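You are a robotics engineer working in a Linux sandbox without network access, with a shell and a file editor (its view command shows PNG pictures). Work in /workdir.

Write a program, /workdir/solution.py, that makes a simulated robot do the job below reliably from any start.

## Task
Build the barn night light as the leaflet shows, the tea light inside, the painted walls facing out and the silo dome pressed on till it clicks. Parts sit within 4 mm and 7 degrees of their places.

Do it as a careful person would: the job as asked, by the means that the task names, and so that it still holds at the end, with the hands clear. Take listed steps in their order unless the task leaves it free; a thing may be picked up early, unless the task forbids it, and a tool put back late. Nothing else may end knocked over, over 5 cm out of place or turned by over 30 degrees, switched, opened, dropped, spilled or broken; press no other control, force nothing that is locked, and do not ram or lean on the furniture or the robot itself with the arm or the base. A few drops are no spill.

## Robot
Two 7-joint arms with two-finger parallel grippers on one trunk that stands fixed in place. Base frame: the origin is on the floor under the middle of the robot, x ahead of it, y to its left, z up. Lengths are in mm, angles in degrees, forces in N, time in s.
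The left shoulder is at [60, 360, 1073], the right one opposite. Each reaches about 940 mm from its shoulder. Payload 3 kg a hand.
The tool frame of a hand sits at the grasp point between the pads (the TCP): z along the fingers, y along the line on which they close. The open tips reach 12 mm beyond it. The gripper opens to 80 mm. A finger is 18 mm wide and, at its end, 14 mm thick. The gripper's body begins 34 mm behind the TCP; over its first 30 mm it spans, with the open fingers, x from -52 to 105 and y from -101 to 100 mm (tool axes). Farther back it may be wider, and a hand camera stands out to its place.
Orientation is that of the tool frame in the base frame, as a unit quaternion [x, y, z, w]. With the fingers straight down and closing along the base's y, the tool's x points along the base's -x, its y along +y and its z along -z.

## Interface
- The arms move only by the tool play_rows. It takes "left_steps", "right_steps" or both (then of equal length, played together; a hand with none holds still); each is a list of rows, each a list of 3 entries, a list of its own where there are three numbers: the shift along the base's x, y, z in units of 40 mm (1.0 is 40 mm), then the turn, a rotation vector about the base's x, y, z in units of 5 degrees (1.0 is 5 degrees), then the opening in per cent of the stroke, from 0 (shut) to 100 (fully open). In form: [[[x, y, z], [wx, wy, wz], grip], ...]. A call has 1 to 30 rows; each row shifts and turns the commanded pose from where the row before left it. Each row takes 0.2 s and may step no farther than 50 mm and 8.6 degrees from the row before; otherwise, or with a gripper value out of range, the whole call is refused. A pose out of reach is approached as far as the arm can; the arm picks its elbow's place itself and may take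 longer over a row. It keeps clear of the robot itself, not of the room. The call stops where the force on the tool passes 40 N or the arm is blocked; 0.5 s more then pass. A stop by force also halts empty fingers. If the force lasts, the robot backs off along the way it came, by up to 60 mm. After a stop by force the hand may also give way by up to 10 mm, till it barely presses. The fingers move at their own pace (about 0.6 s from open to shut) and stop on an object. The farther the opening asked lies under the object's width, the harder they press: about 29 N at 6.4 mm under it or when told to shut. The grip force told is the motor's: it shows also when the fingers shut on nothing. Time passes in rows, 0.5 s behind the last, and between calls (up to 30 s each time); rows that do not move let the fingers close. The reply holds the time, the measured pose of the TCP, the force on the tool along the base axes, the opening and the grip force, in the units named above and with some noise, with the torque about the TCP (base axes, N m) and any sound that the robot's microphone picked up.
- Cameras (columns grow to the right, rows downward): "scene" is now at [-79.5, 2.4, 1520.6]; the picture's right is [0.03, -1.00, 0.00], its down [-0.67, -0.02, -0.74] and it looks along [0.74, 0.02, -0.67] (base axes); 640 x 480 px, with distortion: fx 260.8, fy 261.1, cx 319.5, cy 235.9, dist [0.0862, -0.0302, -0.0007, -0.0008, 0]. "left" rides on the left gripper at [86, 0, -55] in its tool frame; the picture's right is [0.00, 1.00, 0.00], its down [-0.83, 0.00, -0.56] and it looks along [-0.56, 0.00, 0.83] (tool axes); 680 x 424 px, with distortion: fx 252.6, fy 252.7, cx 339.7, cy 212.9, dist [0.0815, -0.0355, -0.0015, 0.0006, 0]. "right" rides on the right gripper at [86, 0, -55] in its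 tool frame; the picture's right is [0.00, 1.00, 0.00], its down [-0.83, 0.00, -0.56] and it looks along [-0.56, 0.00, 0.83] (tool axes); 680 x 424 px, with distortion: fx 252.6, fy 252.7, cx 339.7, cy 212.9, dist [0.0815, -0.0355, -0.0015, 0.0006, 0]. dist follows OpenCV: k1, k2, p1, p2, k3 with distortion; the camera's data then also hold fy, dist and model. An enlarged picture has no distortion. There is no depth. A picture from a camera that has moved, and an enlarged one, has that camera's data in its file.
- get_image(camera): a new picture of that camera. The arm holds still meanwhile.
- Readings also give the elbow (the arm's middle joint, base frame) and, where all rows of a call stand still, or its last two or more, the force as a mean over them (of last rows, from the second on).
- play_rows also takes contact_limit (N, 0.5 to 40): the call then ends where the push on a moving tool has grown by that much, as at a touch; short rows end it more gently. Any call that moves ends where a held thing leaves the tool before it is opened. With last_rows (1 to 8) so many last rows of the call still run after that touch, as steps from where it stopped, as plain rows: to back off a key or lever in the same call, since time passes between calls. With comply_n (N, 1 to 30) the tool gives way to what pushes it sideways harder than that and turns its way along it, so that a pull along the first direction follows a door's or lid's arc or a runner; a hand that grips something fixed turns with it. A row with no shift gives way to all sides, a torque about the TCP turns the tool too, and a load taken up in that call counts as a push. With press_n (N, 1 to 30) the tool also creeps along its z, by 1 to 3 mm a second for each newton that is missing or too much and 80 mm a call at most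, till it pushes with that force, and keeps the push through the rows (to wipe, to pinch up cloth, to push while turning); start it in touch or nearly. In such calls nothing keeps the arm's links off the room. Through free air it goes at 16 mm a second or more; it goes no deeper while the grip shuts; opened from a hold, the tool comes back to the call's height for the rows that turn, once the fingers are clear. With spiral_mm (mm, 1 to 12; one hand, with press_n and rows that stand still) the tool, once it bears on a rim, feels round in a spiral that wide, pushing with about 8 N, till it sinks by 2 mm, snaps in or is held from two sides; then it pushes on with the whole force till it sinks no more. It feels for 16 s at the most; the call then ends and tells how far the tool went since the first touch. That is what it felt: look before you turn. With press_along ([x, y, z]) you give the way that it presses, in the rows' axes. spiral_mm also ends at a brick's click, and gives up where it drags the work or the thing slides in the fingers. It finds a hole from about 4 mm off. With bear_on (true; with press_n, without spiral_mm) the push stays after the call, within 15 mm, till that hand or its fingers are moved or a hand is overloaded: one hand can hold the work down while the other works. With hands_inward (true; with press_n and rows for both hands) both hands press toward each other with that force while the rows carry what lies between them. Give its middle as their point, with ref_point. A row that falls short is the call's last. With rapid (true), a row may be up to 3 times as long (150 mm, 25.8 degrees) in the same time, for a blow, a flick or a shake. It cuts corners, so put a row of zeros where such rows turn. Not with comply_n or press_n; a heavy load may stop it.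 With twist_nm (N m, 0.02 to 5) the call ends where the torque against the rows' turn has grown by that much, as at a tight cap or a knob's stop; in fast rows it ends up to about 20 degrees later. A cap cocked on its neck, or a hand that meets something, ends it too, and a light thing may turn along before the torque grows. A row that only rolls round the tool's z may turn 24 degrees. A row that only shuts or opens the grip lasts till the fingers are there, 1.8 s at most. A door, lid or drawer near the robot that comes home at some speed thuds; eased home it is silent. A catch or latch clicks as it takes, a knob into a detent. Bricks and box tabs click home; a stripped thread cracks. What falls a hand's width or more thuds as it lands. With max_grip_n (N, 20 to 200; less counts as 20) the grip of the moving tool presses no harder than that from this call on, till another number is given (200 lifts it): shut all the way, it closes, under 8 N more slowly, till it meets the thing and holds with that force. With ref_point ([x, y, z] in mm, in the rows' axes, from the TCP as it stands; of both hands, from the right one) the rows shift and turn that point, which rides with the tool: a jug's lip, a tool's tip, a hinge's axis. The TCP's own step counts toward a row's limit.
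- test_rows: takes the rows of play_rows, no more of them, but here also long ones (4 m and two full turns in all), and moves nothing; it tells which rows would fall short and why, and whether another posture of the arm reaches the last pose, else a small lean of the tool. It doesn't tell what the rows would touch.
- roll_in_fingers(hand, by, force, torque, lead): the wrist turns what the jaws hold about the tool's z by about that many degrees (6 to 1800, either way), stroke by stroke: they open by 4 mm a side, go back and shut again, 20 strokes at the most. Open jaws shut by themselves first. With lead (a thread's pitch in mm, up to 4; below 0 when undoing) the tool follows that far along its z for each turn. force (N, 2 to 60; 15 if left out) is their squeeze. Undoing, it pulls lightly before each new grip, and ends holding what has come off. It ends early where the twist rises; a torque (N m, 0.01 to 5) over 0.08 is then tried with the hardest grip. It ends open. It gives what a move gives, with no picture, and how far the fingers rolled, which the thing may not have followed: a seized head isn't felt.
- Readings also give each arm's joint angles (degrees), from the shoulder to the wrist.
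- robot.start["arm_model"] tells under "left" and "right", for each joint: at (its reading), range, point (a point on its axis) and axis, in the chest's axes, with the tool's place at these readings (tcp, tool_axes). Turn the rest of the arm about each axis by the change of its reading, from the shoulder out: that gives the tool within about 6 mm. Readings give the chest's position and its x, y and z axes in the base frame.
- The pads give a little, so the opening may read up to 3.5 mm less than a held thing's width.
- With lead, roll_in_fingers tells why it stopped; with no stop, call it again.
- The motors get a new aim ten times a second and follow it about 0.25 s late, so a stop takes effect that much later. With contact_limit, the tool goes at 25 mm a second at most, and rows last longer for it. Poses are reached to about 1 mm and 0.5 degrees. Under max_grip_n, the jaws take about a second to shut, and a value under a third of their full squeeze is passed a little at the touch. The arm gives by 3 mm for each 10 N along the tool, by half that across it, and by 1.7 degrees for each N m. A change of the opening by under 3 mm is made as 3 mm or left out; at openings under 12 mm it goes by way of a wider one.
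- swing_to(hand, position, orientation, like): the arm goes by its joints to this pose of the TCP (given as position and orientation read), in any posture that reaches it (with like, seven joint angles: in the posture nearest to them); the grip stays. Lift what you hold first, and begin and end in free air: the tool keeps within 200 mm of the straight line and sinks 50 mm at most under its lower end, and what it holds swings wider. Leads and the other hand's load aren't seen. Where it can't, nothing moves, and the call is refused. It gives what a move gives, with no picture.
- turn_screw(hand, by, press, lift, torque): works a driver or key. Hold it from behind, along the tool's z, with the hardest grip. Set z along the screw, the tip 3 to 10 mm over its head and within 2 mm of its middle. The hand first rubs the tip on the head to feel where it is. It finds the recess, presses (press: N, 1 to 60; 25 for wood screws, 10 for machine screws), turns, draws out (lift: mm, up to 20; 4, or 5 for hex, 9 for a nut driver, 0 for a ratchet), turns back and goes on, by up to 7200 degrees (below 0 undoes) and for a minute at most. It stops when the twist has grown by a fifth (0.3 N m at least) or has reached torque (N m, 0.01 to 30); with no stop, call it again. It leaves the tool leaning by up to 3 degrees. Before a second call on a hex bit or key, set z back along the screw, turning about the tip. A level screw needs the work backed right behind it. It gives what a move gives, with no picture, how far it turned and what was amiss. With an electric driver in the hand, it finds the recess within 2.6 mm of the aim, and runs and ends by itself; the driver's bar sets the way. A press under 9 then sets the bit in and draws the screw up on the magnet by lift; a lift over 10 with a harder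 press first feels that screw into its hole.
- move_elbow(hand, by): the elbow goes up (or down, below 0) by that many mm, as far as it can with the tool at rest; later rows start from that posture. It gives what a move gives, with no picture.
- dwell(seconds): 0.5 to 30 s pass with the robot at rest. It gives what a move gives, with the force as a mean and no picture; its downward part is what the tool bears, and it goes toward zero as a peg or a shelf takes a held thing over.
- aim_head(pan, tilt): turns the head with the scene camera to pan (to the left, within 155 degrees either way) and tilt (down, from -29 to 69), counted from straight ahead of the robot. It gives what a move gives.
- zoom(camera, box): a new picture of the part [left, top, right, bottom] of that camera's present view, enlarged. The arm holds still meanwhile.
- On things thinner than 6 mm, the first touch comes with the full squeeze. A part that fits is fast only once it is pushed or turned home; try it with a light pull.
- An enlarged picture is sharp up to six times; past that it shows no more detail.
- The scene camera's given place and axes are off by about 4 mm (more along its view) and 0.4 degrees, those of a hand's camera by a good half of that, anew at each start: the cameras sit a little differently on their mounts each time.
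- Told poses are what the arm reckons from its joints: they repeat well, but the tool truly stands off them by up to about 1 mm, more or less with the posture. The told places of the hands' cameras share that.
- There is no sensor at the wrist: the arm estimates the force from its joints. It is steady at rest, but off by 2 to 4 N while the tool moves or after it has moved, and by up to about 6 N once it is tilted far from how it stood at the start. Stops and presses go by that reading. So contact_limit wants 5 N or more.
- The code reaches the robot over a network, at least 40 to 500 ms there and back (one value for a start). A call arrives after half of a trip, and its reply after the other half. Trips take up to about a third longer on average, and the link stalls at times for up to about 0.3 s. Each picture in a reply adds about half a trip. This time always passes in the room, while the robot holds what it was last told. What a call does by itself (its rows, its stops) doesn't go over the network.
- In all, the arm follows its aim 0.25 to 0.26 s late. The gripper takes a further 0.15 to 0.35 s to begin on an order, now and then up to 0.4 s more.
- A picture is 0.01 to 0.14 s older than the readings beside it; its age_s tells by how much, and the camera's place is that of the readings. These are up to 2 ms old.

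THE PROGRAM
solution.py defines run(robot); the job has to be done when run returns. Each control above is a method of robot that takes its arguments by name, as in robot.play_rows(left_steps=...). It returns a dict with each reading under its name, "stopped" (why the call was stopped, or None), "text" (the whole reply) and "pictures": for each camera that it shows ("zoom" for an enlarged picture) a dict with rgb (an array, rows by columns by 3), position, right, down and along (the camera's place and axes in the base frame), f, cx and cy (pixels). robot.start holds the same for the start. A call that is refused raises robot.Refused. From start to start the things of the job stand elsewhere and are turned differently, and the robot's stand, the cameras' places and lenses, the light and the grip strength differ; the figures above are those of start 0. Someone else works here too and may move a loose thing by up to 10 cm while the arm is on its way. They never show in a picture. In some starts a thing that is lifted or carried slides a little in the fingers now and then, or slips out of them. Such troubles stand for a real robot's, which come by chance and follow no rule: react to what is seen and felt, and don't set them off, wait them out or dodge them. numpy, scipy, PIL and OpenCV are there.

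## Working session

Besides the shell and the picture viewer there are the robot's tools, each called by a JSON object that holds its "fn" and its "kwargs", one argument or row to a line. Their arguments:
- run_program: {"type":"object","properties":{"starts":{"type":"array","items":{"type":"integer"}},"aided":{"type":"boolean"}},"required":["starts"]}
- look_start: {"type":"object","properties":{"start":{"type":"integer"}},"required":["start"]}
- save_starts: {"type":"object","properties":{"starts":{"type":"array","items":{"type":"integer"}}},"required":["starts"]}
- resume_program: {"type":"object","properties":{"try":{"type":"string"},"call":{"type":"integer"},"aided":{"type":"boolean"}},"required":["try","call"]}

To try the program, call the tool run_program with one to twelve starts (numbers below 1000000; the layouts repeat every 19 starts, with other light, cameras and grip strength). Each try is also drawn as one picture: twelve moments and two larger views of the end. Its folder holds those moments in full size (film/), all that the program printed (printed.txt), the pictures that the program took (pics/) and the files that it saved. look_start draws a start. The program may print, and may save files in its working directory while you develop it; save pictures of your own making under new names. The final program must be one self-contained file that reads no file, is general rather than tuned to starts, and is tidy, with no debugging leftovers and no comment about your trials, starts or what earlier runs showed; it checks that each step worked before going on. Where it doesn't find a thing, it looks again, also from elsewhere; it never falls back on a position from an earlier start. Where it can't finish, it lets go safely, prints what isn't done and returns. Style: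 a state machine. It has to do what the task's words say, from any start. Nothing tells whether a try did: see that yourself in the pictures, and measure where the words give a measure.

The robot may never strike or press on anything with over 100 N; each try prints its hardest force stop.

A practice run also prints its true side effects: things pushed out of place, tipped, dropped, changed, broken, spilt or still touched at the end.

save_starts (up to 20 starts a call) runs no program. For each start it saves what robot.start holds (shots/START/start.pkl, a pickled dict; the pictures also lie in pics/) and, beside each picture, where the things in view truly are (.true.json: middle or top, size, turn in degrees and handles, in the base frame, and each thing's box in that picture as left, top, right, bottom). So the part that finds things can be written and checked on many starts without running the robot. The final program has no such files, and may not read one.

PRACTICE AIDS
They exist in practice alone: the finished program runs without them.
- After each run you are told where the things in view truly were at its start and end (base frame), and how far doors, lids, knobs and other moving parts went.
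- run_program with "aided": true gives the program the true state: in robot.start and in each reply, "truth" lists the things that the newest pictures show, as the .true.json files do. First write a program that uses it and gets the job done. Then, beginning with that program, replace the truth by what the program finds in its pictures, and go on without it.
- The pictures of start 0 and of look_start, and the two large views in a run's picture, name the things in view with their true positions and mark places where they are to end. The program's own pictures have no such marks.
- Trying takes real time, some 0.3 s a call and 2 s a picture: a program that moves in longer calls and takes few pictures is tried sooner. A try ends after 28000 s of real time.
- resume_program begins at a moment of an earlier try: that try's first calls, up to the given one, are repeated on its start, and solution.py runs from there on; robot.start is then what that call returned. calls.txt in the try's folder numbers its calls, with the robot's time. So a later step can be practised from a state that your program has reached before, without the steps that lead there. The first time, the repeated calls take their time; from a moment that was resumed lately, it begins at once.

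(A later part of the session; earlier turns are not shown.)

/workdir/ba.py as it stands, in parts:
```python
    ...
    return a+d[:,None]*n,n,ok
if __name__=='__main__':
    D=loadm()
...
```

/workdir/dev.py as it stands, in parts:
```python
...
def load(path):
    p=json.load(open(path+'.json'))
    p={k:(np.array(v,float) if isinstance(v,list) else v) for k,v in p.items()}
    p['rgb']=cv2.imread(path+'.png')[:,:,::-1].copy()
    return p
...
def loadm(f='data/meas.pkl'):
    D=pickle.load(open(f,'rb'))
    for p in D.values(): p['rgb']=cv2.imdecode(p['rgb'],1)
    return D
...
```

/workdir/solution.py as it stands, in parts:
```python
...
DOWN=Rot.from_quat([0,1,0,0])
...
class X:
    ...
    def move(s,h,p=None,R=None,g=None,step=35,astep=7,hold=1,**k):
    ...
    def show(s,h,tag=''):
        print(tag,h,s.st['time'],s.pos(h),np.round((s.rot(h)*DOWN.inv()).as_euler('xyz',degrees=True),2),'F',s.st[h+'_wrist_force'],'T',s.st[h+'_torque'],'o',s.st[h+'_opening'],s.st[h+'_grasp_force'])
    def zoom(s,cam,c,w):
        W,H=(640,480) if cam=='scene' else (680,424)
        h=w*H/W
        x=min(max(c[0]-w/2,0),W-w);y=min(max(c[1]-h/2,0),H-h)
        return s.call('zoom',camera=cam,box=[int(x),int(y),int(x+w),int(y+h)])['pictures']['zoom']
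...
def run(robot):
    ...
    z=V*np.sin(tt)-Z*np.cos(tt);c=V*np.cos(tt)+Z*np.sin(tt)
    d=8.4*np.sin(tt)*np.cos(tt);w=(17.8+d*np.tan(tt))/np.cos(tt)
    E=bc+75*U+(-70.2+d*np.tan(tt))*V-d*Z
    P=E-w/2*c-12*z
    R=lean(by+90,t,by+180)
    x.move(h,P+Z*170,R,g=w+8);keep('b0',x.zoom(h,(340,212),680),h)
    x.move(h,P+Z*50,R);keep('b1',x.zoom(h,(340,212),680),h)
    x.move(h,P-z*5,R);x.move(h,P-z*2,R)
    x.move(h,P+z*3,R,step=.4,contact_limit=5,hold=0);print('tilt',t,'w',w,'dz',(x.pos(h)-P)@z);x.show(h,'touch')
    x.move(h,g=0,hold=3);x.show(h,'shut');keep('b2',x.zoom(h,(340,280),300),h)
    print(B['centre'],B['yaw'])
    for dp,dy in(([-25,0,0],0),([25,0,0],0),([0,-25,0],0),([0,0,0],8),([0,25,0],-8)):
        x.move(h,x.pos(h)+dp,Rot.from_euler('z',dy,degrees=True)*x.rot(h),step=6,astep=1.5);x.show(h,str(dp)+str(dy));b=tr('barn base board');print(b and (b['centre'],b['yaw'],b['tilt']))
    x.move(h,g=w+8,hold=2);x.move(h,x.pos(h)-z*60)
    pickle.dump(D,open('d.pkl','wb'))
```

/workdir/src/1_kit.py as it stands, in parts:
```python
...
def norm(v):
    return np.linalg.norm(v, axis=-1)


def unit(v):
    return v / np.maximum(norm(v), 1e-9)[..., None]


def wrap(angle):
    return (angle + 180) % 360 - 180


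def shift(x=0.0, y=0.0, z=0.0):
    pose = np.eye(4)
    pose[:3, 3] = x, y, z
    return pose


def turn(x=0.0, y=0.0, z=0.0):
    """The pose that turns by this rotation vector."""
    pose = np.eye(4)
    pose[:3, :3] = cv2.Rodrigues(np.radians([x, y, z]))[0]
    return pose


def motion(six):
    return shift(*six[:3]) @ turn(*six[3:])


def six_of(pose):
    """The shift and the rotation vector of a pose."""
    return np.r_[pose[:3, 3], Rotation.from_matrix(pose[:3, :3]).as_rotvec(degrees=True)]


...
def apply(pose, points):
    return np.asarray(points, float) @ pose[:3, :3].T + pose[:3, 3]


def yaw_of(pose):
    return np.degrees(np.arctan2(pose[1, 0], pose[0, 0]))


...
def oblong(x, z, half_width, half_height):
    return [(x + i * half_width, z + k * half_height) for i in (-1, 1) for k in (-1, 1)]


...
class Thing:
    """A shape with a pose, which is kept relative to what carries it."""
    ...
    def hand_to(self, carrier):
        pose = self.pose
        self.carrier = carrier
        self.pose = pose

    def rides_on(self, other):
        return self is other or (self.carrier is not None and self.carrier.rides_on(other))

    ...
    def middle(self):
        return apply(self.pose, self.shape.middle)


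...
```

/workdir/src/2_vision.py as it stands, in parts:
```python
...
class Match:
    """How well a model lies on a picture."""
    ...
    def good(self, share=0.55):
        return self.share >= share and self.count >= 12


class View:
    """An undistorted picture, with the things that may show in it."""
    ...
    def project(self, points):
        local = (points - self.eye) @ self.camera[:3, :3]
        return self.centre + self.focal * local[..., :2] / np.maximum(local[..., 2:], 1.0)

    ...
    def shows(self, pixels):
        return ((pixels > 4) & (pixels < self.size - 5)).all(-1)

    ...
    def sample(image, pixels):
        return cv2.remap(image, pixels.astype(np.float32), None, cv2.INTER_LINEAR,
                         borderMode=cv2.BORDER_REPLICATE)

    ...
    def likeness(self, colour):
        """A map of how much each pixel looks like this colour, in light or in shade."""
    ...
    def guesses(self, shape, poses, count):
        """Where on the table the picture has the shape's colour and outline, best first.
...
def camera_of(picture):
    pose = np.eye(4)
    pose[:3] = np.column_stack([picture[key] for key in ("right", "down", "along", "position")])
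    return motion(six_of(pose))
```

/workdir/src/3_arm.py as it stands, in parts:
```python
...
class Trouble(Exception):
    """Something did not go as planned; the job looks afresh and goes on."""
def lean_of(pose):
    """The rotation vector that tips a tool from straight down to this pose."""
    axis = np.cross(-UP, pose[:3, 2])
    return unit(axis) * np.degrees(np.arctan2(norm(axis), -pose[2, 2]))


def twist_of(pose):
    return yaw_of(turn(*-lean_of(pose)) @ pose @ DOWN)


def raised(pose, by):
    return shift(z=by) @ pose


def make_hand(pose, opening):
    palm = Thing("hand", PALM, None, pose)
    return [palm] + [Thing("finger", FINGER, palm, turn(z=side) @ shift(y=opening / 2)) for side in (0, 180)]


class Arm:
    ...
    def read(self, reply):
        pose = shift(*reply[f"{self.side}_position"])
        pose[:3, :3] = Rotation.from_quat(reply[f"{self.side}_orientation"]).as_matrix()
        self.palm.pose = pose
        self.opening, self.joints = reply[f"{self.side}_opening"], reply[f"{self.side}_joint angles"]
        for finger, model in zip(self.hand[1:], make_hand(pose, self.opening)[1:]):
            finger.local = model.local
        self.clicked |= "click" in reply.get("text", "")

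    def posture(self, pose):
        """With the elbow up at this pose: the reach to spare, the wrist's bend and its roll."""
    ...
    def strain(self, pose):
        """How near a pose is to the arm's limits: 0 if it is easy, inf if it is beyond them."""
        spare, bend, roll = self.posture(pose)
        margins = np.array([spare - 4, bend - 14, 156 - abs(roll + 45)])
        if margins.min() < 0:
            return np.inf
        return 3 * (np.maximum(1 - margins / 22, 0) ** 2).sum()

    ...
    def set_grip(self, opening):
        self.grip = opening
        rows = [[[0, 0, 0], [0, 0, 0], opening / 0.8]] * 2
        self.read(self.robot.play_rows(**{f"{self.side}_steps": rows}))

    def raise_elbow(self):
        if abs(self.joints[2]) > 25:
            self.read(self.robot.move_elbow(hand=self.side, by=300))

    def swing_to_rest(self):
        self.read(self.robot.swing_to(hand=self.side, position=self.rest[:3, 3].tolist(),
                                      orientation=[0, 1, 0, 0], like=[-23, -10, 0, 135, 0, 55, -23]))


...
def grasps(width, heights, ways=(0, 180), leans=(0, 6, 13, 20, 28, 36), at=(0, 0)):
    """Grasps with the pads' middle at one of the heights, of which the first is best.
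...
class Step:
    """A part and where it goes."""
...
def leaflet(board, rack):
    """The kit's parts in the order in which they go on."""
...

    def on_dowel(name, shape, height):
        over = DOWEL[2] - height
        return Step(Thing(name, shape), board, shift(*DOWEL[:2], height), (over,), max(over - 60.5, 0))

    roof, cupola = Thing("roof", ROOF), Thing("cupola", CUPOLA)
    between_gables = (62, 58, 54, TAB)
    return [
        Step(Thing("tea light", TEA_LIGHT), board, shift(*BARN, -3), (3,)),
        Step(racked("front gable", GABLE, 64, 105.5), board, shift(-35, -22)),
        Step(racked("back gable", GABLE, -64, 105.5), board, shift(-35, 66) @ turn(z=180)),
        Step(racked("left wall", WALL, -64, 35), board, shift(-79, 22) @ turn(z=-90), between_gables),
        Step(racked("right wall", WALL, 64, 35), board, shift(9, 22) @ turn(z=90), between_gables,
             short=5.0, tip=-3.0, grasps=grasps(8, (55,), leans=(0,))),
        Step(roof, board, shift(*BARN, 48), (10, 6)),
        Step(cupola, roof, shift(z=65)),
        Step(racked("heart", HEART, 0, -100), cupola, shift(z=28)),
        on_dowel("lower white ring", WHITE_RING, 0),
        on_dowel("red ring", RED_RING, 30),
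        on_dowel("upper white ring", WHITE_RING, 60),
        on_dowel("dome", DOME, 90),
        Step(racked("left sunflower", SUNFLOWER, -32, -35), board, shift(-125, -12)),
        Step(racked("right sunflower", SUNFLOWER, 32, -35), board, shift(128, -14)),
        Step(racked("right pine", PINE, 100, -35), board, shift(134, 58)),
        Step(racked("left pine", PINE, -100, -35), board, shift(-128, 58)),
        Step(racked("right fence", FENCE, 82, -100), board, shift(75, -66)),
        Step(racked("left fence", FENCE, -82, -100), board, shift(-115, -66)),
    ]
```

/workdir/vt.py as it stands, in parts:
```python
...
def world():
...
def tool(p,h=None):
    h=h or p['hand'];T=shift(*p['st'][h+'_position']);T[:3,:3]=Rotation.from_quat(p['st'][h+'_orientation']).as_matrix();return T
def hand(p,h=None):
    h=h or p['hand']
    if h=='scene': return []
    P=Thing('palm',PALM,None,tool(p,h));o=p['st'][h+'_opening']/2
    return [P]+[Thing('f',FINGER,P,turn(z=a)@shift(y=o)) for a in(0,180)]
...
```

```bash
cd /workdir && cat > src/4_bench.py <<'E'
# ------------------------------------------------------ the bench and its plan

TABLE_HEIGHT = 740.0
UPRIGHT_REACH = 786.0       # from the shoulder, with the fingers straight down and some to spare
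LOOK_HEIGHT = 60.0          # of the hand over a grasp when it looks
PICTURE = np.array([680, 424])


def flat(pose):
    return np.array([*pose[:2, 3], yaw_of(pose)])


def spots(places, points):
    """Where points (k, 2) of a thing lie when it stands at places (..., x y yaw)."""
    turned = np.exp(1j * np.radians(places[..., None, 2])) * (np.array(points) @ (1, 1j))
    return places[..., None, :2] + np.stack([turned.real, turned.imag], -1)


def footprint(size):
    return oblong(0, 0, *size[:2])


def outside(places, size, points):
    """How far the nearest of the points (..., k, 2) lies outside a slab at these places."""
    local = ((points - places[..., None, :2]) @ (1, 1j)) * np.exp(-1j * np.radians(places[..., None, 2]))
    over = np.stack([abs(local.real), abs(local.imag)], -1) - size[:2]
    return (norm(np.maximum(over, 0)) + np.minimum(over.max(-1), 0)).min(-1)


def between(boards, racks):
    return np.minimum(outside(boards, BOARD_SIZE, spots(racks, footprint(RACK_SIZE))),
                      outside(racks, RACK_SIZE, spots(boards, footprint(BOARD_SIZE))))


def grid(*axes):
    return np.stack(np.meshgrid(*axes), -1).reshape(-1, len(axes)).astype(float)


def girth(thing):
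    return norm(thing.corners()[:, :2] - thing.middle()[:2]).max()


@dataclass
class Plan:
    """A grasp that suits both ends of a move, with the turn that the part has at each."""
    arm: Arm
    grasp: Grasp
    first: int
    last: int


@dataclass
class Haul:
    """A slide of the board or the rack over the table, by something that stands in it."""
    base: Thing
    handles: list
    way: np.ndarray         # x, y and yaw along it

    @property
    def size(self):
        return BOARD_SIZE if self.base.shape is BOARD else RACK_SIZE

    @property
    def goal(self):
        return shift(*self.way[-1, :2], self.base.pose[2, 3]) @ turn(z=self.way[-1, 2])


class Bench:
    """What is known of the table and its things, and the ways to look at and reach them."""

    def __init__(self, robot):
        self.robot = robot
        self.arms = self.left, self.right = Arm(robot, "left"), Arm(robot, "right")
        self.board, self.rack = Thing("board", BOARD), Thing("rack", RACK)
        self.steps = leaflet(self.board, self.rack)
        self.things = [self.board, self.rack] + [step.part for step in self.steps]
        self.colour = np.zeros(3)
        self.scene_error = np.eye(4)
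        self.front_edge = self.overview = self.rack_home = None

    def known(self):
        return [thing for thing in self.things if thing.known]

    def loose(self):
        return [thing for thing in self.known()[2:] if thing.carrier is None]

    # Getting about.

    def travel(self, arm, goal, opening=None):
        """Up, across above everything, and down to the goal."""
        carried = [t for t in arm.hand + self.known() if t.rides_on(arm.palm)]
        points = apply(inv(arm.pose), np.vstack([t.corners() for t in carried]))
        hang = max(-(points @ pose[2, :3]).min() for pose in (arm.pose, goal))
        track = np.linspace(arm.pose[:2, 3], goal[:2, 3], 20)
        tops = [t.corners()[:, 2].max() for t in self.known()
                if t not in carried and norm(track - t.middle()[:2]).min() < 150 + girth(t)]
        level = max(max(tops + [TABLE_HEIGHT + 75]) + 25 + hang, min(arm.pose[2, 3], goal[2, 3]))
        up, over = (raised(pose, max(level - pose[2, 3], 0)) for pose in (arm.pose, goal))
        if up[2, 3] > arm.pose[2, 3] + 3:
            arm.move((up, FAST))
        arm.raise_elbow()
        arm.move((over, FAST), opening=opening)
        if over[2, 3] > goal[2, 3] + 1:
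            arm.move((goal, 2 * STEADY))

    def rest(self, *arms):
        """Takes the arms out of the way and out of the scene camera's view."""
        for arm in arms:
            if norm(arm.pose[:3, 3] - arm.rest[:3, 3]) > 20:
                if self.board.known:
                    self.travel(arm, arm.rest)
                arm.swing_to_rest()

    # Looking.

    def view(self, picture, camera):
        return View(picture, camera, self.things + self.left.hand + self.right.hand, TABLE_HEIGHT, self.colour)

    def look(self, arm, points=None):
        """A picture from the hand, enlarged on the points if there are any."""
        low, high = np.zeros(2), PICTURE
        if points is not None:
            local = apply(inv(arm.pose @ arm.mount), points)
            pixels = PICTURE / 2 + 260 * local[:, :2] / np.maximum(local[:, 2:], 1)
            size = PICTURE * np.clip(((np.ptp(pixels, axis=0) + 50) / PICTURE).max(), 0.3, 1)
            low = np.clip((pixels.min(0) + pixels.max(0) - size) / 2, 0, PICTURE - size)
            high = low + size
        picture = self.robot.zoom(camera=arm.side, box=[int(v) for v in (*low, *high)])["pictures"]["zoom"]
        arm.palm.pose = camera_of(picture) @ inv(arm.told_mount)
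        return self.view(picture, arm.pose @ arm.mount)

    def survey(self):
        """Finds the table and all that stands on it with the scene camera."""
        self.rest(*self.arms)
        self.robot.aim_head(pan=2, tilt=42)
        picture = self.robot.zoom(camera="scene", box=[160, 120, 480, 360])["pictures"]["zoom"]
        view = self.overview = self.view(picture, self.scene_error @ camera_of(picture))
        if self.front_edge is None:
            self.find_table(view)
        standing = sorted((t for t in self.things if t.carrier is None), key=lambda t: -t.shape.radius)
        for thing in standing:
            if thing.known and not self.settle(view, thing, 6, 0):
                thing.local = None
        for thing in standing:
            if not thing.known:
                self.search(view, thing)

    def find_table(self, view):
        xs, ys = np.arange(400, 1000, 2.0), np.arange(-400, 400, 10.0)
        pixels = view.project(np.stack(np.meshgrid(xs, ys, TABLE_HEIGHT), -1)[:, :, 0])
        colours = view.sample(view.rgb, pixels)
        top = colours[:, xs > 580].reshape(-1, 3).astype(float)
        self.colour[:] = np.median(top, 0)
        for _ in range(5):
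            self.colour[:] = top[np.argsort(norm(top - self.colour))[:len(top) // 2]].mean(0)
        bare = (norm(unit(colours) - unit(self.colour)) < 0.06) & (norm(colours) > 0.75 * norm(self.colour))
        begins = xs[(gaussian_filter1d(bare * 1.0, 2, axis=1) > 0.5).argmax(1)]
        self.front_edge = least_squares(lambda line: np.polyval(line, ys) - begins,
                                        [0, np.median(begins)], loss="cauchy", f_scale=3).x

    def on_table(self, points):
        """How far behind the table's front edge the points (..., 2) lie."""
        return points[..., 0] - np.polyval(self.front_edge, points[..., 1])

    @staticmethod
    def settle(view, thing, reach, rise=1.0):
        """Fits a thing that stands on the table near where it is thought to be."""
        before = thing.pose
        spread = (reach, reach, rise, 0, 0, 0 if thing.shape in ROUND else 60 * reach / thing.shape.radius)
        thing.pose = raised(before, TABLE_HEIGHT - thing.corners()[:, 2].min())
        found = view.fit(thing, spread, reach, shift(*thing.middle())).good()
        if not found:
            thing.pose = before
        return found

    def search(self, view, thing):
        """Looks for a thing all over a picture."""
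        yaws = {BOARD: range(-150, -29, 6), RACK: range(-138, -41, 6), ROOF: range(-180, 0, 10),
                CUPOLA: range(-120, -30, 30)}.get(thing.shape, [-90])
        stances = [shift(z=TABLE_HEIGHT - thing.shape.corners[:, 2].min()) @ turn(z=yaw) for yaw in yaws]
        thing.carrier = thing.local = best = None
        best_share = 0.62
        for thing.local in view.guesses(thing.shape, stances, 6):
            match = view.fit(thing, (10, 10, 0, 0, 0, 15 * (len(yaws) > 1)), 12)
            if match.share > best_share and match.count > 50 and all(
                    gap(thing, other) > -3 for other in self.known() if not other.rides_on(thing)):
                best, best_share = thing.pose, match.share
        thing.local = best

    def calibrate(self, arm):
        """Finds how the hand's camera sits on its mount, from views of the board from all sides."""
        views = []
        for side in (-110, -55, 0, 55) if arm is self.left else (110, 55, 0, -55):
            target = apply(self.board.pose, (-50 * arm.sign, -30, 0))
            pose = turn(z=side) @ turn(y=18) @ DOWN
            camera = pose @ arm.mount
            pose[:3, 3] = target - 270 * camera[:3, 2] - camera[:3, 3]
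            while arm.posture(pose)[0] < 30:
                pose[:2, 3] += 5 * unit(arm.shoulder[:2] - pose[:2, 3])
            self.travel(arm, pose, 80)
            view = self.look(arm)
            if view.fit(self.board, (8, 8, 4, 0.7, 0.7, 3), 16).good():
                views.append((arm.pose, inv(view.camera) @ self.board.pose))
        if len(views) < 3:
            raise Trouble(f"the {arm.side} camera does not find the board")

        def mount_and_board(x):
            return arm.told_mount @ motion(x[:6]), shift(*x[6:9]) @ turn(z=x[9])

        def errors(x):
            mount, board = mount_and_board(x)
            seen = [six_of(inv(board) @ tool @ mount @ shown) / (0.4, 0.4, 0.4, 0.1, 0.1, 0.06)
                    for tool, shown in views]
            level = (x[8] - TABLE_HEIGHT - BOARD_SIZE[2]) / 0.5
            return np.r_[np.ravel(seen), x[:6] / (2.5, 2.5, 2.5, 0.3, 0.3, 0.3), level]

        start = np.r_[np.zeros(6), self.board.pose[:3, 3], yaw_of(self.board.pose)]
        arm.mount, self.board.pose = mount_and_board(least_squares(errors, start, loss="soft_l1", f_scale=2).x)

    # Choosing grasps.

    def crowding(self, tool, opening, part):
        """How tight it is for the hand on its way down to this pose: 0 if free, inf if it would touch."""
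        cost = 0.0
        for height in (0, 20, 50):
            hand = make_hand(raised(tool, height), opening)
            lowest = [piece.corners()[:, 2].min() - TABLE_HEIGHT for piece in hand]
            rooms = np.array([gap(piece, thing, 9) for piece in hand for thing in self.known()
                              if thing is not part or piece is hand[0]] + [lowest[0] - 3])
            if rooms.min() < 1 or min(lowest) < 1.5:
                return np.inf
            cost = max(cost, 4 * (np.maximum(1 - rooms / 9, 0) ** 2).sum())
        return cost

    def plan(self, mover, part, choices, firsts, lasts, arms=None):
        """The best grasp of `part` that takes `mover` from one of `firsts` to one of `lasts`."""
        rest, hold = mover.local, inv(mover.pose) @ part.pose

        def in_reach(arm, grasp, poses):
            tools = [pose @ hold @ grasp.pose for pose in poses]
            costs = [max(arm.strain(tool), arm.strain(raised(tool, 1000 - tool[2, 3]) if tool[2, 3] < 900 else tool) / 2)
                     + abs(arm.posture(tool)[2]) / 150 for tool in tools]
            return sorted((cost, k) for k, cost in enumerate(costs) if cost < np.inf)

        def clearest(grasp, poses, ranked, bound):
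            best = None
            for cost, k in ranked:
                if cost < bound - 0.3:
                    mover.pose = poses[k]
                    cost += self.crowding(part.pose @ grasp.pose, grasp.width + 12, part)
                    if cost < bound:
                        bound, best = cost, k
            return bound, best

        options = [(arm, grasp, in_reach(arm, grasp, firsts), in_reach(arm, grasp, lasts))
                   for arm in arms or self.arms for grasp in choices]
        options = sorted((o for o in options if o[2] and o[3]), key=lambda o: o[1].cost + o[2][0][0] + o[3][0][0])
        best, bound = None, 1e3
        for arm, grasp, starts, ends in options:
            start_cost, first = clearest(grasp, firsts, starts, bound - grasp.cost - ends[0][0])
            end_cost, last = clearest(grasp, lasts, ends, bound - grasp.cost - start_cost)
            if first is not None and last is not None:
                best, bound = Plan(arm, grasp, first, last), grasp.cost + start_cost + end_cost
        mover.local = rest
        return best

    # Bringing the board and the rack into reach.

    def overreach(self, arm, points):
        return norm(points - arm.shoulder[:2]).max(-1) - UPRIGHT_REACH

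    def best_haul(self, base, handles, ways, costs):
        """The cheapest of the ways (n, k, 3) on which the board and the rack stay apart."""
        board, rack = (ways, flat(self.rack.pose)) if base is self.board else (flat(self.board.pose), ways)
        room = between(board, rack)
        costs = costs + 40 * np.maximum(np.minimum(room[:, 0] - 1, 14) - room.min(1), 0)
        costs += 10 * np.maximum(14 - room[:, -1], 0) + 0.1 * norm((ways[:, -1] - ways[:, 0]) * (1, 1, 4))
        way = ways[costs.argmin()]
        return Haul(base, handles, way) if norm((way[-1] - way[0]) * (1, 1, 3)) > 7 else None

    def rack_haul(self):
        """The rack comes forward while its plates are out of reach, and then goes back."""
        parts = [thing for thing in self.things if thing.carrier is self.rack]
        if not parts:
            return None
        here, slots = flat(self.rack.pose), [part.local[:2, 3] for part in parts]
        ends = self.rack_home + grid(np.arange(-200, 1, 4), np.arange(0, 41, 4), [0])
        too_far = self.overreach(self.left, spots(ends, slots))
        if self.overreach(self.left, spots(self.rack_home, slots)) < 0:
            ends, too_far = self.rack_home[None], np.zeros(1)
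            if norm((here - self.rack_home) * (1, 1, 1.5)) < 14:
                return None
        elif self.overreach(self.left, spots(here, slots)) < 4:
            return None
        handles = sorted(parts, key=lambda part: (part.shape is not SUNFLOWER, abs(part.local[0, 3])))
        costs = 10 * np.maximum(too_far + 6, 0)
        return self.best_haul(self.rack, handles, np.linspace(here, ends, 9, axis=1), costs)

    def board_haul(self):
        """The board comes by its dowel till the front gable can go in, and by that gable the rest of the way."""
        gable = self.steps[1].part
        steered = gable.carrier is self.board
        far_points = [(-35, 66), (-150, 58), (142, 58), (170, -14)] if steered else [(-35, -22)]

        def misfits(places):
            too_far = self.overreach(self.left, spots(places, far_points))
            overhang = 5 - self.on_table(spots(places, [(-134, -66), (94, -66)])).min(-1)
            if not steered:
                return np.stack([too_far, overhang], -1)
            return np.stack([too_far, overhang, 8 - between(places, self.rack_home),
                             self.overreach(self.right, spots(places, [DOWEL[:2]]))], -1)

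        here = flat(self.board.pose)
        if misfits(here).max() < 4:
            return None
        if steered:
            ends = grid(np.arange(560, 760, 4), np.arange(-100, 240, 5), np.arange(-126, -70, 2))
            ends = ends[np.argsort(misfits(ends).max(1))[:4000]]
            ways = np.linspace(here, ends, 9, axis=1)
        else:
            ways = self.trailing(here, grid(np.arange(-160, 61, 4), np.arange(-80, 121, 4)))
        corners = self.on_table(spots(ways[:, -1], footprint(BOARD_SIZE))).min(1)
        misfit = misfits(ways[:, -1])
        costs = (10 * np.maximum(misfit, 0) + np.maximum(misfit + 12, 0) ** 2 / 8).sum(1)
        return self.best_haul(self.board, [gable if steered else self.board], ways,
                              costs + 0.5 * np.maximum(10 - corners, 0))

    @staticmethod
    def trailing(here, pulls):
        """The ways of the board when its dowel is pulled by so much; it swings as it follows."""
        friction_radius, stages = 125, 8
        ways = [np.tile(here, (len(pulls), 1))]
        for _ in range(stages):
            dowel = spots(ways[-1], [DOWEL[:2]])[:, 0]
            lever, pull = dowel - ways[-1][:, :2], pulls / stages
            swing = (lever[:, 0] * pull[:, 1] - lever[:, 1] * pull[:, 0]) / (friction_radius ** 2 + norm(lever) ** 2)
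            at_dowel = np.c_[dowel + pull, ways[-1][:, 2] + np.degrees(swing)]
            ways.append(np.c_[spots(at_dowel, [-DOWEL[:2]])[:, 0], at_dowel[:, 2]])
        return np.stack(ways, 1)

    def in_the_way(self, haul):
        """The loose things that a haul would push or hem in."""
        def hindered(thing):
            room = outside(haul.way, haul.size, thing.corners()[:, :2])
            return room.min() < min(room[0] - 3, 25) or (thing.shape is CUPOLA and room[-1] < min(room[0], 60))
        return [thing for thing in self.loose() if hindered(thing)]

    def free_places(self, thing, haul=None):
        """Poses on bare table, to the right of the work, in which the thing could wait; nearest first."""
        places = np.stack(np.meshgrid(*SEARCHED, TABLE_HEIGHT), -1)[:, :, 0]
        pixels = self.overview.project(places)
        bare = (self.overview.sample(self.overview.likeness(self.colour), pixels) > 0.4) & self.overview.shows(pixels)
        bare = cv2.medianBlur(bare.astype(np.uint8), 3)
        points = places[::3, ::3, :2].reshape(-1, 2)
        room = 4 * cv2.distanceTransform(bare, cv2.DIST_L2, 3)[::3, ::3].ravel() + 25
        room = np.minimum(room, self.on_table(points) + 20)
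        for other in self.loose():
            room = np.minimum(room, norm(points - other.middle()[:2]) - girth(other))
        slabs = [(flat(self.board.pose)[None], BOARD_SIZE), (flat(self.rack.pose)[None], RACK_SIZE)]
        for way, size in slabs + ([(haul.way, haul.size)] if haul else []):
            room = np.minimum(room, outside(way[:, None], size, points[:, None]).min(0) - 25)
        room -= girth(thing)
        cost = (norm(points - thing.middle()[:2]) + 3 * np.maximum(points[:, 1] + 240, 0)
                + 6 * np.maximum(60 - room, 0))
        fit = np.flatnonzero((room > 38) & (self.overreach(self.right, points[:, None]) < -20))
        return [shift(*points[k], TABLE_HEIGHT) @ turn(z=-90) for k in fit[np.argsort(cost[fit])]]


E
cat > src/5_job.py <<'E'
# -------------------------------------------------------------------- the job

TOUCH = 9.0             # N; what counts as meeting something
CLICK_FORCE = 30.0


class Job:
    """The state machine. Each state is a method that returns the next state."""

    def __init__(self, robot):
        self.robot, self.bench = robot, Bench(robot)
        self.todo = list(self.bench.steps)
        self.step = self.haul = self.plan = None
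        self.troubles = self.tries = 0

    def run(self):
        state = self.survey
        while state:
            try:
                state = state()
            except (Trouble, self.robot.Refused) as trouble:
                print(f"Trouble: {trouble}")
                self.troubles += 1
                if state == self.finish:
                    break
                state = self.recover if self.troubles <= 3 else self.finish
        print("Not done: " + ", ".join(step.part.name for step in self.todo) if self.todo else "All parts are on.")

    @property
    def arm(self):
        return self.plan.arm

    # The states.

    def survey(self):
        bench = self.bench
        bench.survey()
        missing = [thing.name for thing in bench.things if thing.carrier is None and not thing.known]
        if missing:
            raise Trouble("cannot find the " + ", ".join(missing))
        return self.calibrate if bench.rack_home is None else self.choose

    def calibrate(self):
        bench = self.bench
        for arm in bench.arms:
            bench.rest(*(other for other in bench.arms if other is not arm))
            bench.calibrate(arm)
        measured = bench.board.pose
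        if not bench.overview.fit(bench.board, (10, 10, 5, 0, 0, 2), 14).good():
            raise Trouble("the board has moved")
        bench.scene_error = measured @ inv(bench.board.pose) @ bench.scene_error
        bench.board.pose, bench.front_edge = measured, None
        bench.survey()
        bench.rack_home = flat(bench.rack.pose) + (-8, 24, 0)
        return self.choose

    def choose(self):
        """Decides what comes next: a part, or what has to be moved for its sake."""
        bench = self.bench
        if not self.todo:
            return self.finish
        self.step, self.tries = self.todo[0], 0
        self.haul = None
        if self.step.part.shape is not TEA_LIGHT:
            self.haul = bench.rack_haul() or (bench.board_haul() if self.step.part.shape is GABLE else None)
        if self.haul:
            return self.clear_way if bench.in_the_way(self.haul) else self.drag
        self.plan = self.plan_for(self.step)
        if not self.plan:
            raise Trouble(f"no grasp suits the {self.step.part.name}")
        return self.pick

    def clear_way(self):
        """Finds a place for a thing that is in the way of the haul."""
        for thing in self.bench.in_the_way(self.haul):
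            places = self.bench.free_places(thing, self.haul)
            for place in places[:1] + places[5::len(places) // 8 + 1]:
                self.step = Step(thing, None, place, ())
                self.plan = self.plan_for(self.step)
                if self.plan:
                    return self.pick
        raise Trouble(f"cannot clear the way for the {self.haul.base.name}")

    def drag(self):
        """Slides the board or the rack over the table."""
        bench, haul, base = self.bench, self.haul, self.haul.base
        for handle in haul.handles:
            goal = haul.goal
            if handle is base:      # the dowel turns in the fingers
                goal = shift(*(apply(goal, DOWEL) - apply(base.pose, DOWEL))) @ base.pose
            self.plan = bench.plan(base, handle, GRASPS[handle.shape], [base.pose], [goal])
            if self.plan:
                break
        else:
            raise Trouble(f"cannot reach the {base.name}")
        self.grasp(handle)
        end = goal @ inv(base.pose) @ self.arm.pose
        self.arm.move((raised(end, self.arm.pose[2, 3] - end[2, 3]), 6))
        base.pose = haul.goal
        self.let_go()
        if not bench.settle(bench.look(self.arm), base, 25):
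            return self.survey
        return self.choose

    def pick(self):
        """Takes the part and lifts it clear."""
        part, arm = self.step.part, self.arm
        part.pose = part.pose @ turn(z=self.turns(part)[self.plan.first])
        self.grasp(part)
        part.hand_to(arm.palm)
        off = six_of(part.local @ self.plan.grasp.pose) * (1, 0, 1, 0, 1, 0)    # the pads centre it
        part.local = motion(off) @ inv(self.plan.grasp.pose)
        arm.move((raised(arm.pose, 14), 2 * SLOW))
        return self.carry

    def carry(self):
        """Brings the part over its place."""
        self.bench.travel(self.arm, self.tool_at(max(self.step.entries, default=0) + 28))
        return self.insert

    def insert(self):
        """Lines the part up by sight and lowers it till it is in."""
        step, arm = self.step, self.arm
        entry = max(step.entries, default=0)
        self.line_up()
        if not arm.move((self.tool_at(entry + 12), 2 * SLOW), (self.tool_at(entry + 5), SLOW), touch=TOUCH):
            self.line_up()
            legs = []
            for height in step.entries:
                legs += [(self.tool_at(height + 1.5), SLOW), (self.tool_at(max(height - 2.5, step.short)), CREEP)]
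            if step.short:
                legs += [(self.tool_at(step.short + 1.5), SLOW), (self.tool_at(step.short), CREEP)]
            else:
                legs += [(self.tool_at(min(1.5, entry or 1.5)), SLOW / 2), (self.tool_at(-1.5), CREEP)]
            arm.move(*legs, touch=CLICK_FORCE if step.part.shape is DOME and step.base else TOUCH)
        if step.part.pose[2, 3] - step.release[2, 3] < 1.8:
            return self.release
        self.tries += 1
        if self.tries > 3:
            raise Trouble(f"the {step.part.name} does not go in")
        arm.move((raised(arm.pose, self.tool_at(entry + 15)[2, 3] - arm.pose[2, 3]), 2 * SLOW))
        return self.insert

    def release(self):
        step = self.step
        step.part.carrier, step.part.local = step.base, step.seat
        self.let_go()
        self.tries = 0
        return self.check

    def check(self):
        """Looks whether the part sits in its place."""
        step, part = self.step, self.step.part
        view = self.bench.look(self.arm)
        if step.base is None:
            return self.choose if self.bench.settle(view, part, 5) else self.survey
        self.find_base(view)
        match = view.fit(part, (0.4, 0.4, 3, 2, 2, 0 if part.shape in ROUND else 1), 6)
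        off = six_of(inv(step.seat) @ part.local)
        if not match.good(0.4):
            raise Trouble(f"the {part.name} does not show in its place")
        if off[2] > 1.5 or norm(off[3:]) > 4:
            return self.press
        print(f"The {part.name} is on.")
        self.todo.pop(0)
        self.troubles = 0
        return self.choose

    def press(self):
        """Presses the part home with the shut fingers."""
        part = self.step.part
        self.tries += 1
        if self.tries > 2:
            raise Trouble(f"the {part.name} does not go home")
        top = part.shape.corners[:, 2].max()
        choices = grasps(-12, (top + 12 - PAD_MIDDLE,), (0, 90, 180, -90), (0, 15))
        self.plan = self.bench.plan(part, part, choices, [part.pose], [self.step.goal], [self.arm]) or None
        if not self.plan:
            raise Trouble(f"no room to press the {part.name}")
        above, home = (pose @ self.plan.grasp.pose for pose in (part.pose, self.step.goal))
        proud = above[2, 3] - home[2, 3]
        self.bench.travel(self.arm, raised(home, proud + 20), 0)
        self.arm.move((raised(home, proud + 4), SLOW), (raised(home, -2), CREEP),
                      touch=CLICK_FORCE if part.shape is DOME else 1.5 * TOUCH)
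        self.arm.move((raised(self.arm.pose, LOOK_HEIGHT), STEADY))
        part.local = self.step.seat
        return self.check

    def recover(self):
        return self.finish

    def finish(self):
        for arm in self.bench.arms:
            arm.set_grip(min(arm.opening + 10, 80))
        self.bench.rest(*self.bench.arms)

    # What the states share.

    @staticmethod
    def turns(part):
        """The turns about its z that leave a part the same."""
        return ANY_TURN if part.shape in ROUND else (0,)

    def plan_for(self, step):
        part = step.part
        turns = [turn(z=angle) for angle in self.turns(part)]
        return self.bench.plan(part, part, step.grasps or GRASPS[part.shape],
                               [part.pose @ t for t in turns], [step.release @ t for t in turns])

    def tool_at(self, height):
        """The tool's pose that has the held part so far over its seat."""
        part = self.step.part
        release = self.step.release @ turn(z=self.turns(part)[self.plan.last])
        return raised(release, height - self.step.short) @ inv(part.local)

    def grasp(self, part):
        """Goes over the part, looks, goes down and shuts the fingers on it."""
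        bench, arm, grasp = self.bench, self.arm, self.plan.grasp
        bench.rest(*(other for other in bench.arms if other is not arm))
        bench.travel(arm, raised(part.pose @ grasp.pose, LOOK_HEIGHT), grasp.width + 12)
        base = part.carrier or part
        view = bench.look(arm, part.corners() if base.shape.radius < 100 else None)
        if not bench.settle(view, base, 8):
            raise Trouble(f"the {base.name} is not where it was")
        tool = part.pose @ grasp.pose
        overlap = part.corners()[:, 2].max() - tool[2, 3] + 13
        arm.move((raised(tool, overlap + 6), STEADY))
        if arm.move((raised(tool, 4), SLOW), touch=TOUCH) or arm.move((tool, SLOW / 2), touch=TOUCH):
            raise Trouble(f"the fingers met something at the {part.name}")
        arm.set_grip(0)
        if not -3.5 < arm.opening - grasp.width < 1.5:
            raise Trouble(f"the fingers missed the {part.name}")

    def let_go(self):
        arm = self.arm
        arm.set_grip(self.plan.grasp.width + 10)
        arm.move((raised(arm.pose, LOOK_HEIGHT), STEADY))

    def find_base(self, view):
        """Fits the board and, where the part goes on another one, that one too."""
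        base = self.step.base
        found = self.bench.settle(view, self.bench.board, 4)
        if base is not self.bench.board:
            found = view.fit(base, (1, 1, 0.5, 0.5, 0.5, 1), 3).good(0.4)
        if not found:
            raise Trouble(f"the {base.name} is not where it was")

    def line_up(self):
        """Measures the place and the held part in one picture."""
        arm, part = self.arm, self.step.part
        view = self.bench.look(arm)
        if self.step.base:
            self.find_base(view)
        held = part.local
        if not view.fit(part, (0.4, 0.5, 0.4, 0.2, 0.4, 0.2), 3, arm.pose).good(0.4):
            part.local = held


def run(robot):
    Job(robot).run()
E
cat > devwrap.py <<'E'


# ======================================================== development logging
import pickle as _pk, time as _time, traceback as _tb, builtins as _bi
np.set_printoptions(suppress=True, precision=2, linewidth=200)
_LOG = open("log.txt", "w"); _FITS = []; _S = dict(n=0, t=0.0, truth=None, pic=0)
def _log(*a): _bi.print(f"[{_S['n']} {_S['t']:.0f}]", *a, file=_LOG, flush=True)
def print(*a):
    _log("PRINT", *a)
    if "is on" not in str(a[0]): _bi.print(f"[{_S['n']}]", *a)
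class _Rec:
    def __init__(s, r): s._r = r; s.start = r.start; s.Refused = r.Refused
    def __getattr__(s, name):
        def call(**k):
            r = getattr(s._r, name)(**k); _S['n'] += 1; _S['t'] = r.get('time', _S['t'])
            if r.get('truth'): _S['truth'] = r['truth']
            if name == 'zoom':
                _S['pic'] = _S['n']; _log('zoom', k['camera'], k['box']); return r
            h = k.get('hand') or ('left' if 'left_steps' in k else 'right')
            rows = k.get(h + '_steps'); d = np.sum([x[0] for x in rows], 0) * 40 if rows else ''
            extra = [l for l in r['text'].split('\n') if l and not l.startswith(('left_', 'right_', 'time', 'chest', 'head'))]
            _log(name[:5], h[0], len(rows or []), d, k.get('contact_limit', ''), '->', r[h + '_position'], 'F', r[h + '_wrist_force'], 'o', r[h + '_opening'], 'q', np.round(r[h + '_joint angles']).astype(int), ' | '.join(extra)[:260])
            return r
        return call
_fit0 = View.fit
_init0 = View.__init__
def _init(self, *a):
    _init0(self, *a); self.pic = _S['pic']
View.__init__ = _init
def _fit(self, thing, spread, reach=8.0, about=None, **k):
    idx = {id(t): i for i, t in enumerate(self.things)}
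    rec = dict(pic=self.pic, camera=self.camera, f=self.focal, c=self.centre, colour=np.array(self.table_colour), thing=idx.get(id(thing)), spread=spread, reach=reach, about=about, truth=_S['truth'],
               state=[(idx.get(id(t.carrier)), t.local) for t in self.things])
    before = thing.pose; frame = before if about is None else about
    m = _fit0(self, thing, spread, reach, about, **k); _FITS.append(rec)
    err = ''
    for t in _S['truth'] or []:
        d = thing.middle() - t['centre']
        if norm(d) < 12 and thing.name.split()[-1] in t['name']: err = f"true-err {d} {wrap(2 * (yaw_of(thing.pose) - t['yaw'])) / 2:.1f} tilt {t['tilt']}"
    _log(f"  fit#{len(_FITS) - 1}", thing.name, f"{m.share:.2f}/{m.count}", six_of(inv(frame) @ thing.pose @ inv(before) @ frame), '@', thing.pose[:3, 3], f"{yaw_of(thing.pose):.1f}", err)
    return m
View.fit = _fit
def _wrap(name):
    f = getattr(Job, name)
    def g(self):
        t0 = _time.process_time(); _log('==', name, self.step.part.name if self.step else '')
        if name in ('pick',): _log('  plan', self.arm.side, six_of(self.plan.grasp.pose @ DOWN), self.plan.first, self.plan.last)
        if name == 'drag': _log('  haul', self.haul.base.name, self.haul.way[0], self.haul.way[-1])
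        r = f(self)
        if _time.process_time() - t0 > 3: _log('  cpu %.1f' % (_time.process_time() - t0))
        return r
    setattr(Job, name, g)
_names = list(vars(Job))
for _n in _names[_names.index('survey'):_names.index('finish') + 1]: _wrap(_n)
def run(robot):
    t0 = _time.time()
    try: Job(_Rec(robot)).run()
    except Exception: _log(_tb.format_exc()); _bi.print(_tb.format_exc()[-900:])
    _pk.dump(_FITS, open('fits.pkl', 'wb')); _log('real', _time.time() - t0, 'cpu', _time.process_time())
E
cat > build.sh <<'E'
#!/bin/bash
cd /workdir; cat src/[1-9]_*.py > final.py
if [ "$1" = final ]; then cp final.py solution.py; else cat final.py devwrap.py > solution.py; fi
python -c "import ast;ast.parse(open('solution.py').read())"; wc -l final.py
E
chmod +x build.sh; ./build.sh
```

```text
1337 final.py
```

```bash
cd /workdir && cat > fake.py <<'E'
# kinematic stand-in: perfect perception, checks reach and clearance along all rows
import sys,pickle,time,glob
import vt
exec(compile(open('/workdir/final.py').read(),'final.py','exec'))
np.set_printoptions(suppress=True,precision=0,linewidth=200)
class V:
    def fit(s,*a,**k): return Match(1,100)
    def project(s,P): return P[...,:2]
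    def shows(s,p): return np.ones(p.shape[:-1],bool)
    def likeness(s,c): return None
    def sample(s,i,p): return (abs(p[...,1])<650)*1.0
class R:
    class Refused(Exception): pass
    def __init__(s):
        s.start=pickle.load(open('shots/0/start.pkl','rb'));s.P={h:shift(*s.start[h+'_position'])@DOWN for h in('left','right')};s.o={'left':80,'right':80};s.t=0;s.n=0;s.bad={}
    def reply(s):
        r=dict(stopped=None,text='click');s.n+=1;s.t+=.8
        for h,P in s.P.items(): r.update({h+'_position':P[:3,3],h+'_orientation':Rotation.from_matrix(P[:3,:3]).as_quat(),h+'_opening':s.o[h],h+'_joint angles':[0]*7,h+'_wrist_force':[0,0,0]})
        return r
    def swing_to(s,hand,position,**k): s.P[hand]=shift(*position)@DOWN;return s.reply()
    def play_rows(s,**k):
        h='left' if 'left_steps' in k else 'right';b=s.job.bench;arm=getattr(b,h)
        for d,w,g in k[h+'_steps']:
            assert norm(np.array(d))*40<=50 and norm(np.array(w))*5<=8.6 and 0<=g<=100
            P=turn(*np.array(w)*5)@s.P[h];P[:3,3]=s.P[h][:3,3]+np.array(d)*40;s.P[h]=P;s.t+=.2
            s.o[h]=g*.8 if g else max(s.job.plan.grasp.width,0)
            sp,be,ro=arm.posture(P);nm=s.job.step.part.name if s.job.step else ''
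            if sp<2 or be<8 or abs(ro+45)>160: s.bad[nm,'lim']=np.array([sp,be,ro,*P[:3,3]])
            if norm(np.array(d))*40>7:
                for t in b.known():
                    if not t.rides_on(arm.palm) and gap(make_hand(P,0)[0],t)<1: s.bad[nm,'hit '+t.name]=P[:3,3]
        return s.reply()
def go(name,L,verbose=False):
    r=R();j=r.job=Job(r);b=j.bench;out=[]
    m=dict(board='board',rack='rack',roof='roof',red='red ring',w1='lower white ring',w2='upper white ring',dome='dome',cup='cupola',tea='tea light')
    T={t.name:t for t in b.things}
    for k,n in m.items(): T[n].local=L[k]
    def survey(*a): b.rest(*b.arms);b.front_edge=L['edge'];b.overview=V()
    b.survey=survey;b.look=lambda *a,**k:V();b.calibrate=lambda a:None
    for st in('pick','drag'):
        def w(st=st,f=getattr(j,st)):
            if st=='drag': out.append(f'HAUL {j.haul.base.name} {j.haul.way[0]}>{j.haul.way[-1]}')
            elif j.step.base is None: out.append(f'aside {j.step.part.name} {j.arm.side[0]} {j.step.seat[:2,3]}')
            elif verbose: out.append(f'{j.step.part.name} {j.arm.side[0]} lean{norm(lean_of(j.plan.grasp.pose)):.0f} tw{twist_of(j.plan.grasp.pose):.0f} z{j.plan.grasp.pose[2,3]:.0f}')
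            if len(out)>45: raise SystemError(out)
            return f()
        setattr(j,st,w)
    global print
    import builtins
    print=lambda *a:out.append(a[0]) if 'is on' not in a[0] else None
    t0=time.time();j.run();print=builtins.print
    print(name,'; '.join(out),r.bad,f'sim {r.t:.0f}s calls {r.n} cpu {time.time()-t0:.0f}',flush=True)
if __name__=='__main__':
    LS=pickle.load(open('data/layouts.pkl','rb'))
    ks=[int(a) for a in sys.argv[1:] if a!='v'] or sorted(LS)
    for k in ks: go(k,LS[k],'v' in sys.argv)
E
cat > t1.py <<'E'
from vt import *
LS={};old=pickle.load(open('data/lay.pkl','rb'))
for s in (19,20,23,29):
    D=loadm(f'data/d{s}.pkl');W=world();v=view(D['s0'],W.values());survey(v,W)
    b=Bench.__new__(Bench);b.colour=np.zeros(3);b.find_table(v);print(b.colour,b.front_edge,old[s%19]['edge'])
    LS[s%19]=dict({k:t.local for k,t in W.items() if t.carrier is None},edge=b.front_edge)
pickle.dump(LS,open('data/layouts.pkl','wb'))
E
python t1.py; python fake.py 0 v
```

```text
[128.11 154.73 165.97] [  0.02 562.62] [ -0.   561.18]
[113.23 138.58 152.76] [  0.07 528.38] [  0.06 515.8 ]
[116.34 139.93 153.86] [ -0.09 536.53] [ -0.09 527.43]
[120.8  142.44 151.2 ] [  0.12 557.56] [  0.1 536.6]
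0 tea light l lean20 tw0 z19; HAUL rack [730. 338. -98.]>[722. 362. -98.]; HAUL board [ 803.   -0. -101.]>[ 788.   25. -104.]; front gable l lean0 tw0 z84; aside cupola r [ 628. -396.]; HAUL board [ 788.   25. -104.]>[660.  65. -98.]; back gable l lean0 tw180 z84; left wall l lean0 tw180 z52; right wall l lean0 tw0 z58; roof r lean28 tw90 z64; cupola r lean0 tw90 z25; heart l lean0 tw0 z28; lower white ring r lean0 tw0 z30; red ring r lean0 tw0 z30; upper white ring r lean0 tw0 z30; dome r lean0 tw0 z15; left sunflower l lean6 tw0 z45; right sunflower l lean13 tw0 z45; right pine l lean0 tw0 z72; left pine l lean0 tw0 z64; right fence l lean0 tw90 z26; left fence l lean0 tw90 z26; All parts are on. {} sim 865s calls 332 cpu 7
```

{"fn": "run_program", "kwargs": {
  "starts": [19],
  "aided": true
}}

```text
start 19: the program ran to its end; ended at 214 s after 93 calls; force stops 0; side effects: none; picture: runs/014_start19/film.png
truly, at the start (base frame, mm): barn base board middle [803.0, 5.0, 801.0], turned -101.0 degrees; barn gable middle [842.0, 392.0, 802.0], turned -98.0 degrees; barn gable middle [824.0, 265.0, 802.0], turned -98.0 degrees; barn side wall middle [772.0, 401.0, 780.0], turned -98.0 degrees; barn side wall middle [755.0, 275.0, 780.0], turned -98.0 degrees; plywood pine middle [708.0, 447.0, 791.0], turned -98.0 degrees; plywood pine middle [681.0, 248.0, 791.0], turned -98.0 degrees; plywood sunflower middle [699.0, 379.0, 782.0], turned -98.0 degrees; plywood sunflower middle [690.0, 316.0, 782.0], turned -98.0 degrees; picket fence middle [641.0, 437.0, 772.0], turned -98.0 degrees; picket fence middle [619.0, 275.0, 772.0], turned -98.0 degrees; battery tea light middle [650.0, 13.0, 757.0], turned -92.0 degrees; barn roof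 middle [928.0, -264.0, 777.0], turned -87.0 degrees; cupola middle [629.0, 112.0, 754.0], turned -85.0 degrees; heart finial middle [630.0, 356.0, 768.0], turned -98.0 degrees; silo ring middle [646.0, -196.0, 755.0], turned -85.0 degrees
truly, at the end (base frame, mm): barn base board middle [789.0, 20.0, 801.0], turned -103.0 degrees; barn gable middle [834.0, 406.0, 802.0], turned -99.0 degrees; barn gable middle [776.0, 58.0, 806.0], turned -103.0 degrees; barn side wall middle [765.0, 417.0, 780.0], turned -99.0 degrees; barn side wall middle [745.0, 291.0, 780.0], turned -99.0 degrees; plywood pine middle [702.0, 464.0, 791.0], turned -99.0 degrees; plywood pine middle [671.0, 266.0, 791.0], turned -99.0 degrees; plywood sunflower middle [691.0, 397.0, 782.0], turned -99.0 degrees; plywood sunflower middle [681.0, 334.0, 782.0], turned -99.0 degrees; picket fence middle [635.0, 456.0, 772.0], turned -99.0 degrees; picket fence middle [609.0, 294.0, 772.0], turned -99.0 degrees; battery tea light middle [818.0, 49.0, 775.0], turned -16.0 degrees; barn roof middle [928.0, -264.0, 777.0], turned -87.0 degrees; cupola middle [629.0, 112.0, 754.0], turned -85.0 degrees; heart finial middle [622.0, 375.0, 768.0], turned -99.0 degrees; silo ring middle [646.0, -196.0, 755.0], turned -85.0 degrees
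[89] Trouble: the front gable does not show in its place
[93] Not done: front gable, back gable, left wall, right wall, roof, cupola, heart, lower white ring, red ring, upper white ring, dome, left sunflower, right sunflower, right pine, left pine, right fence, left fence
```

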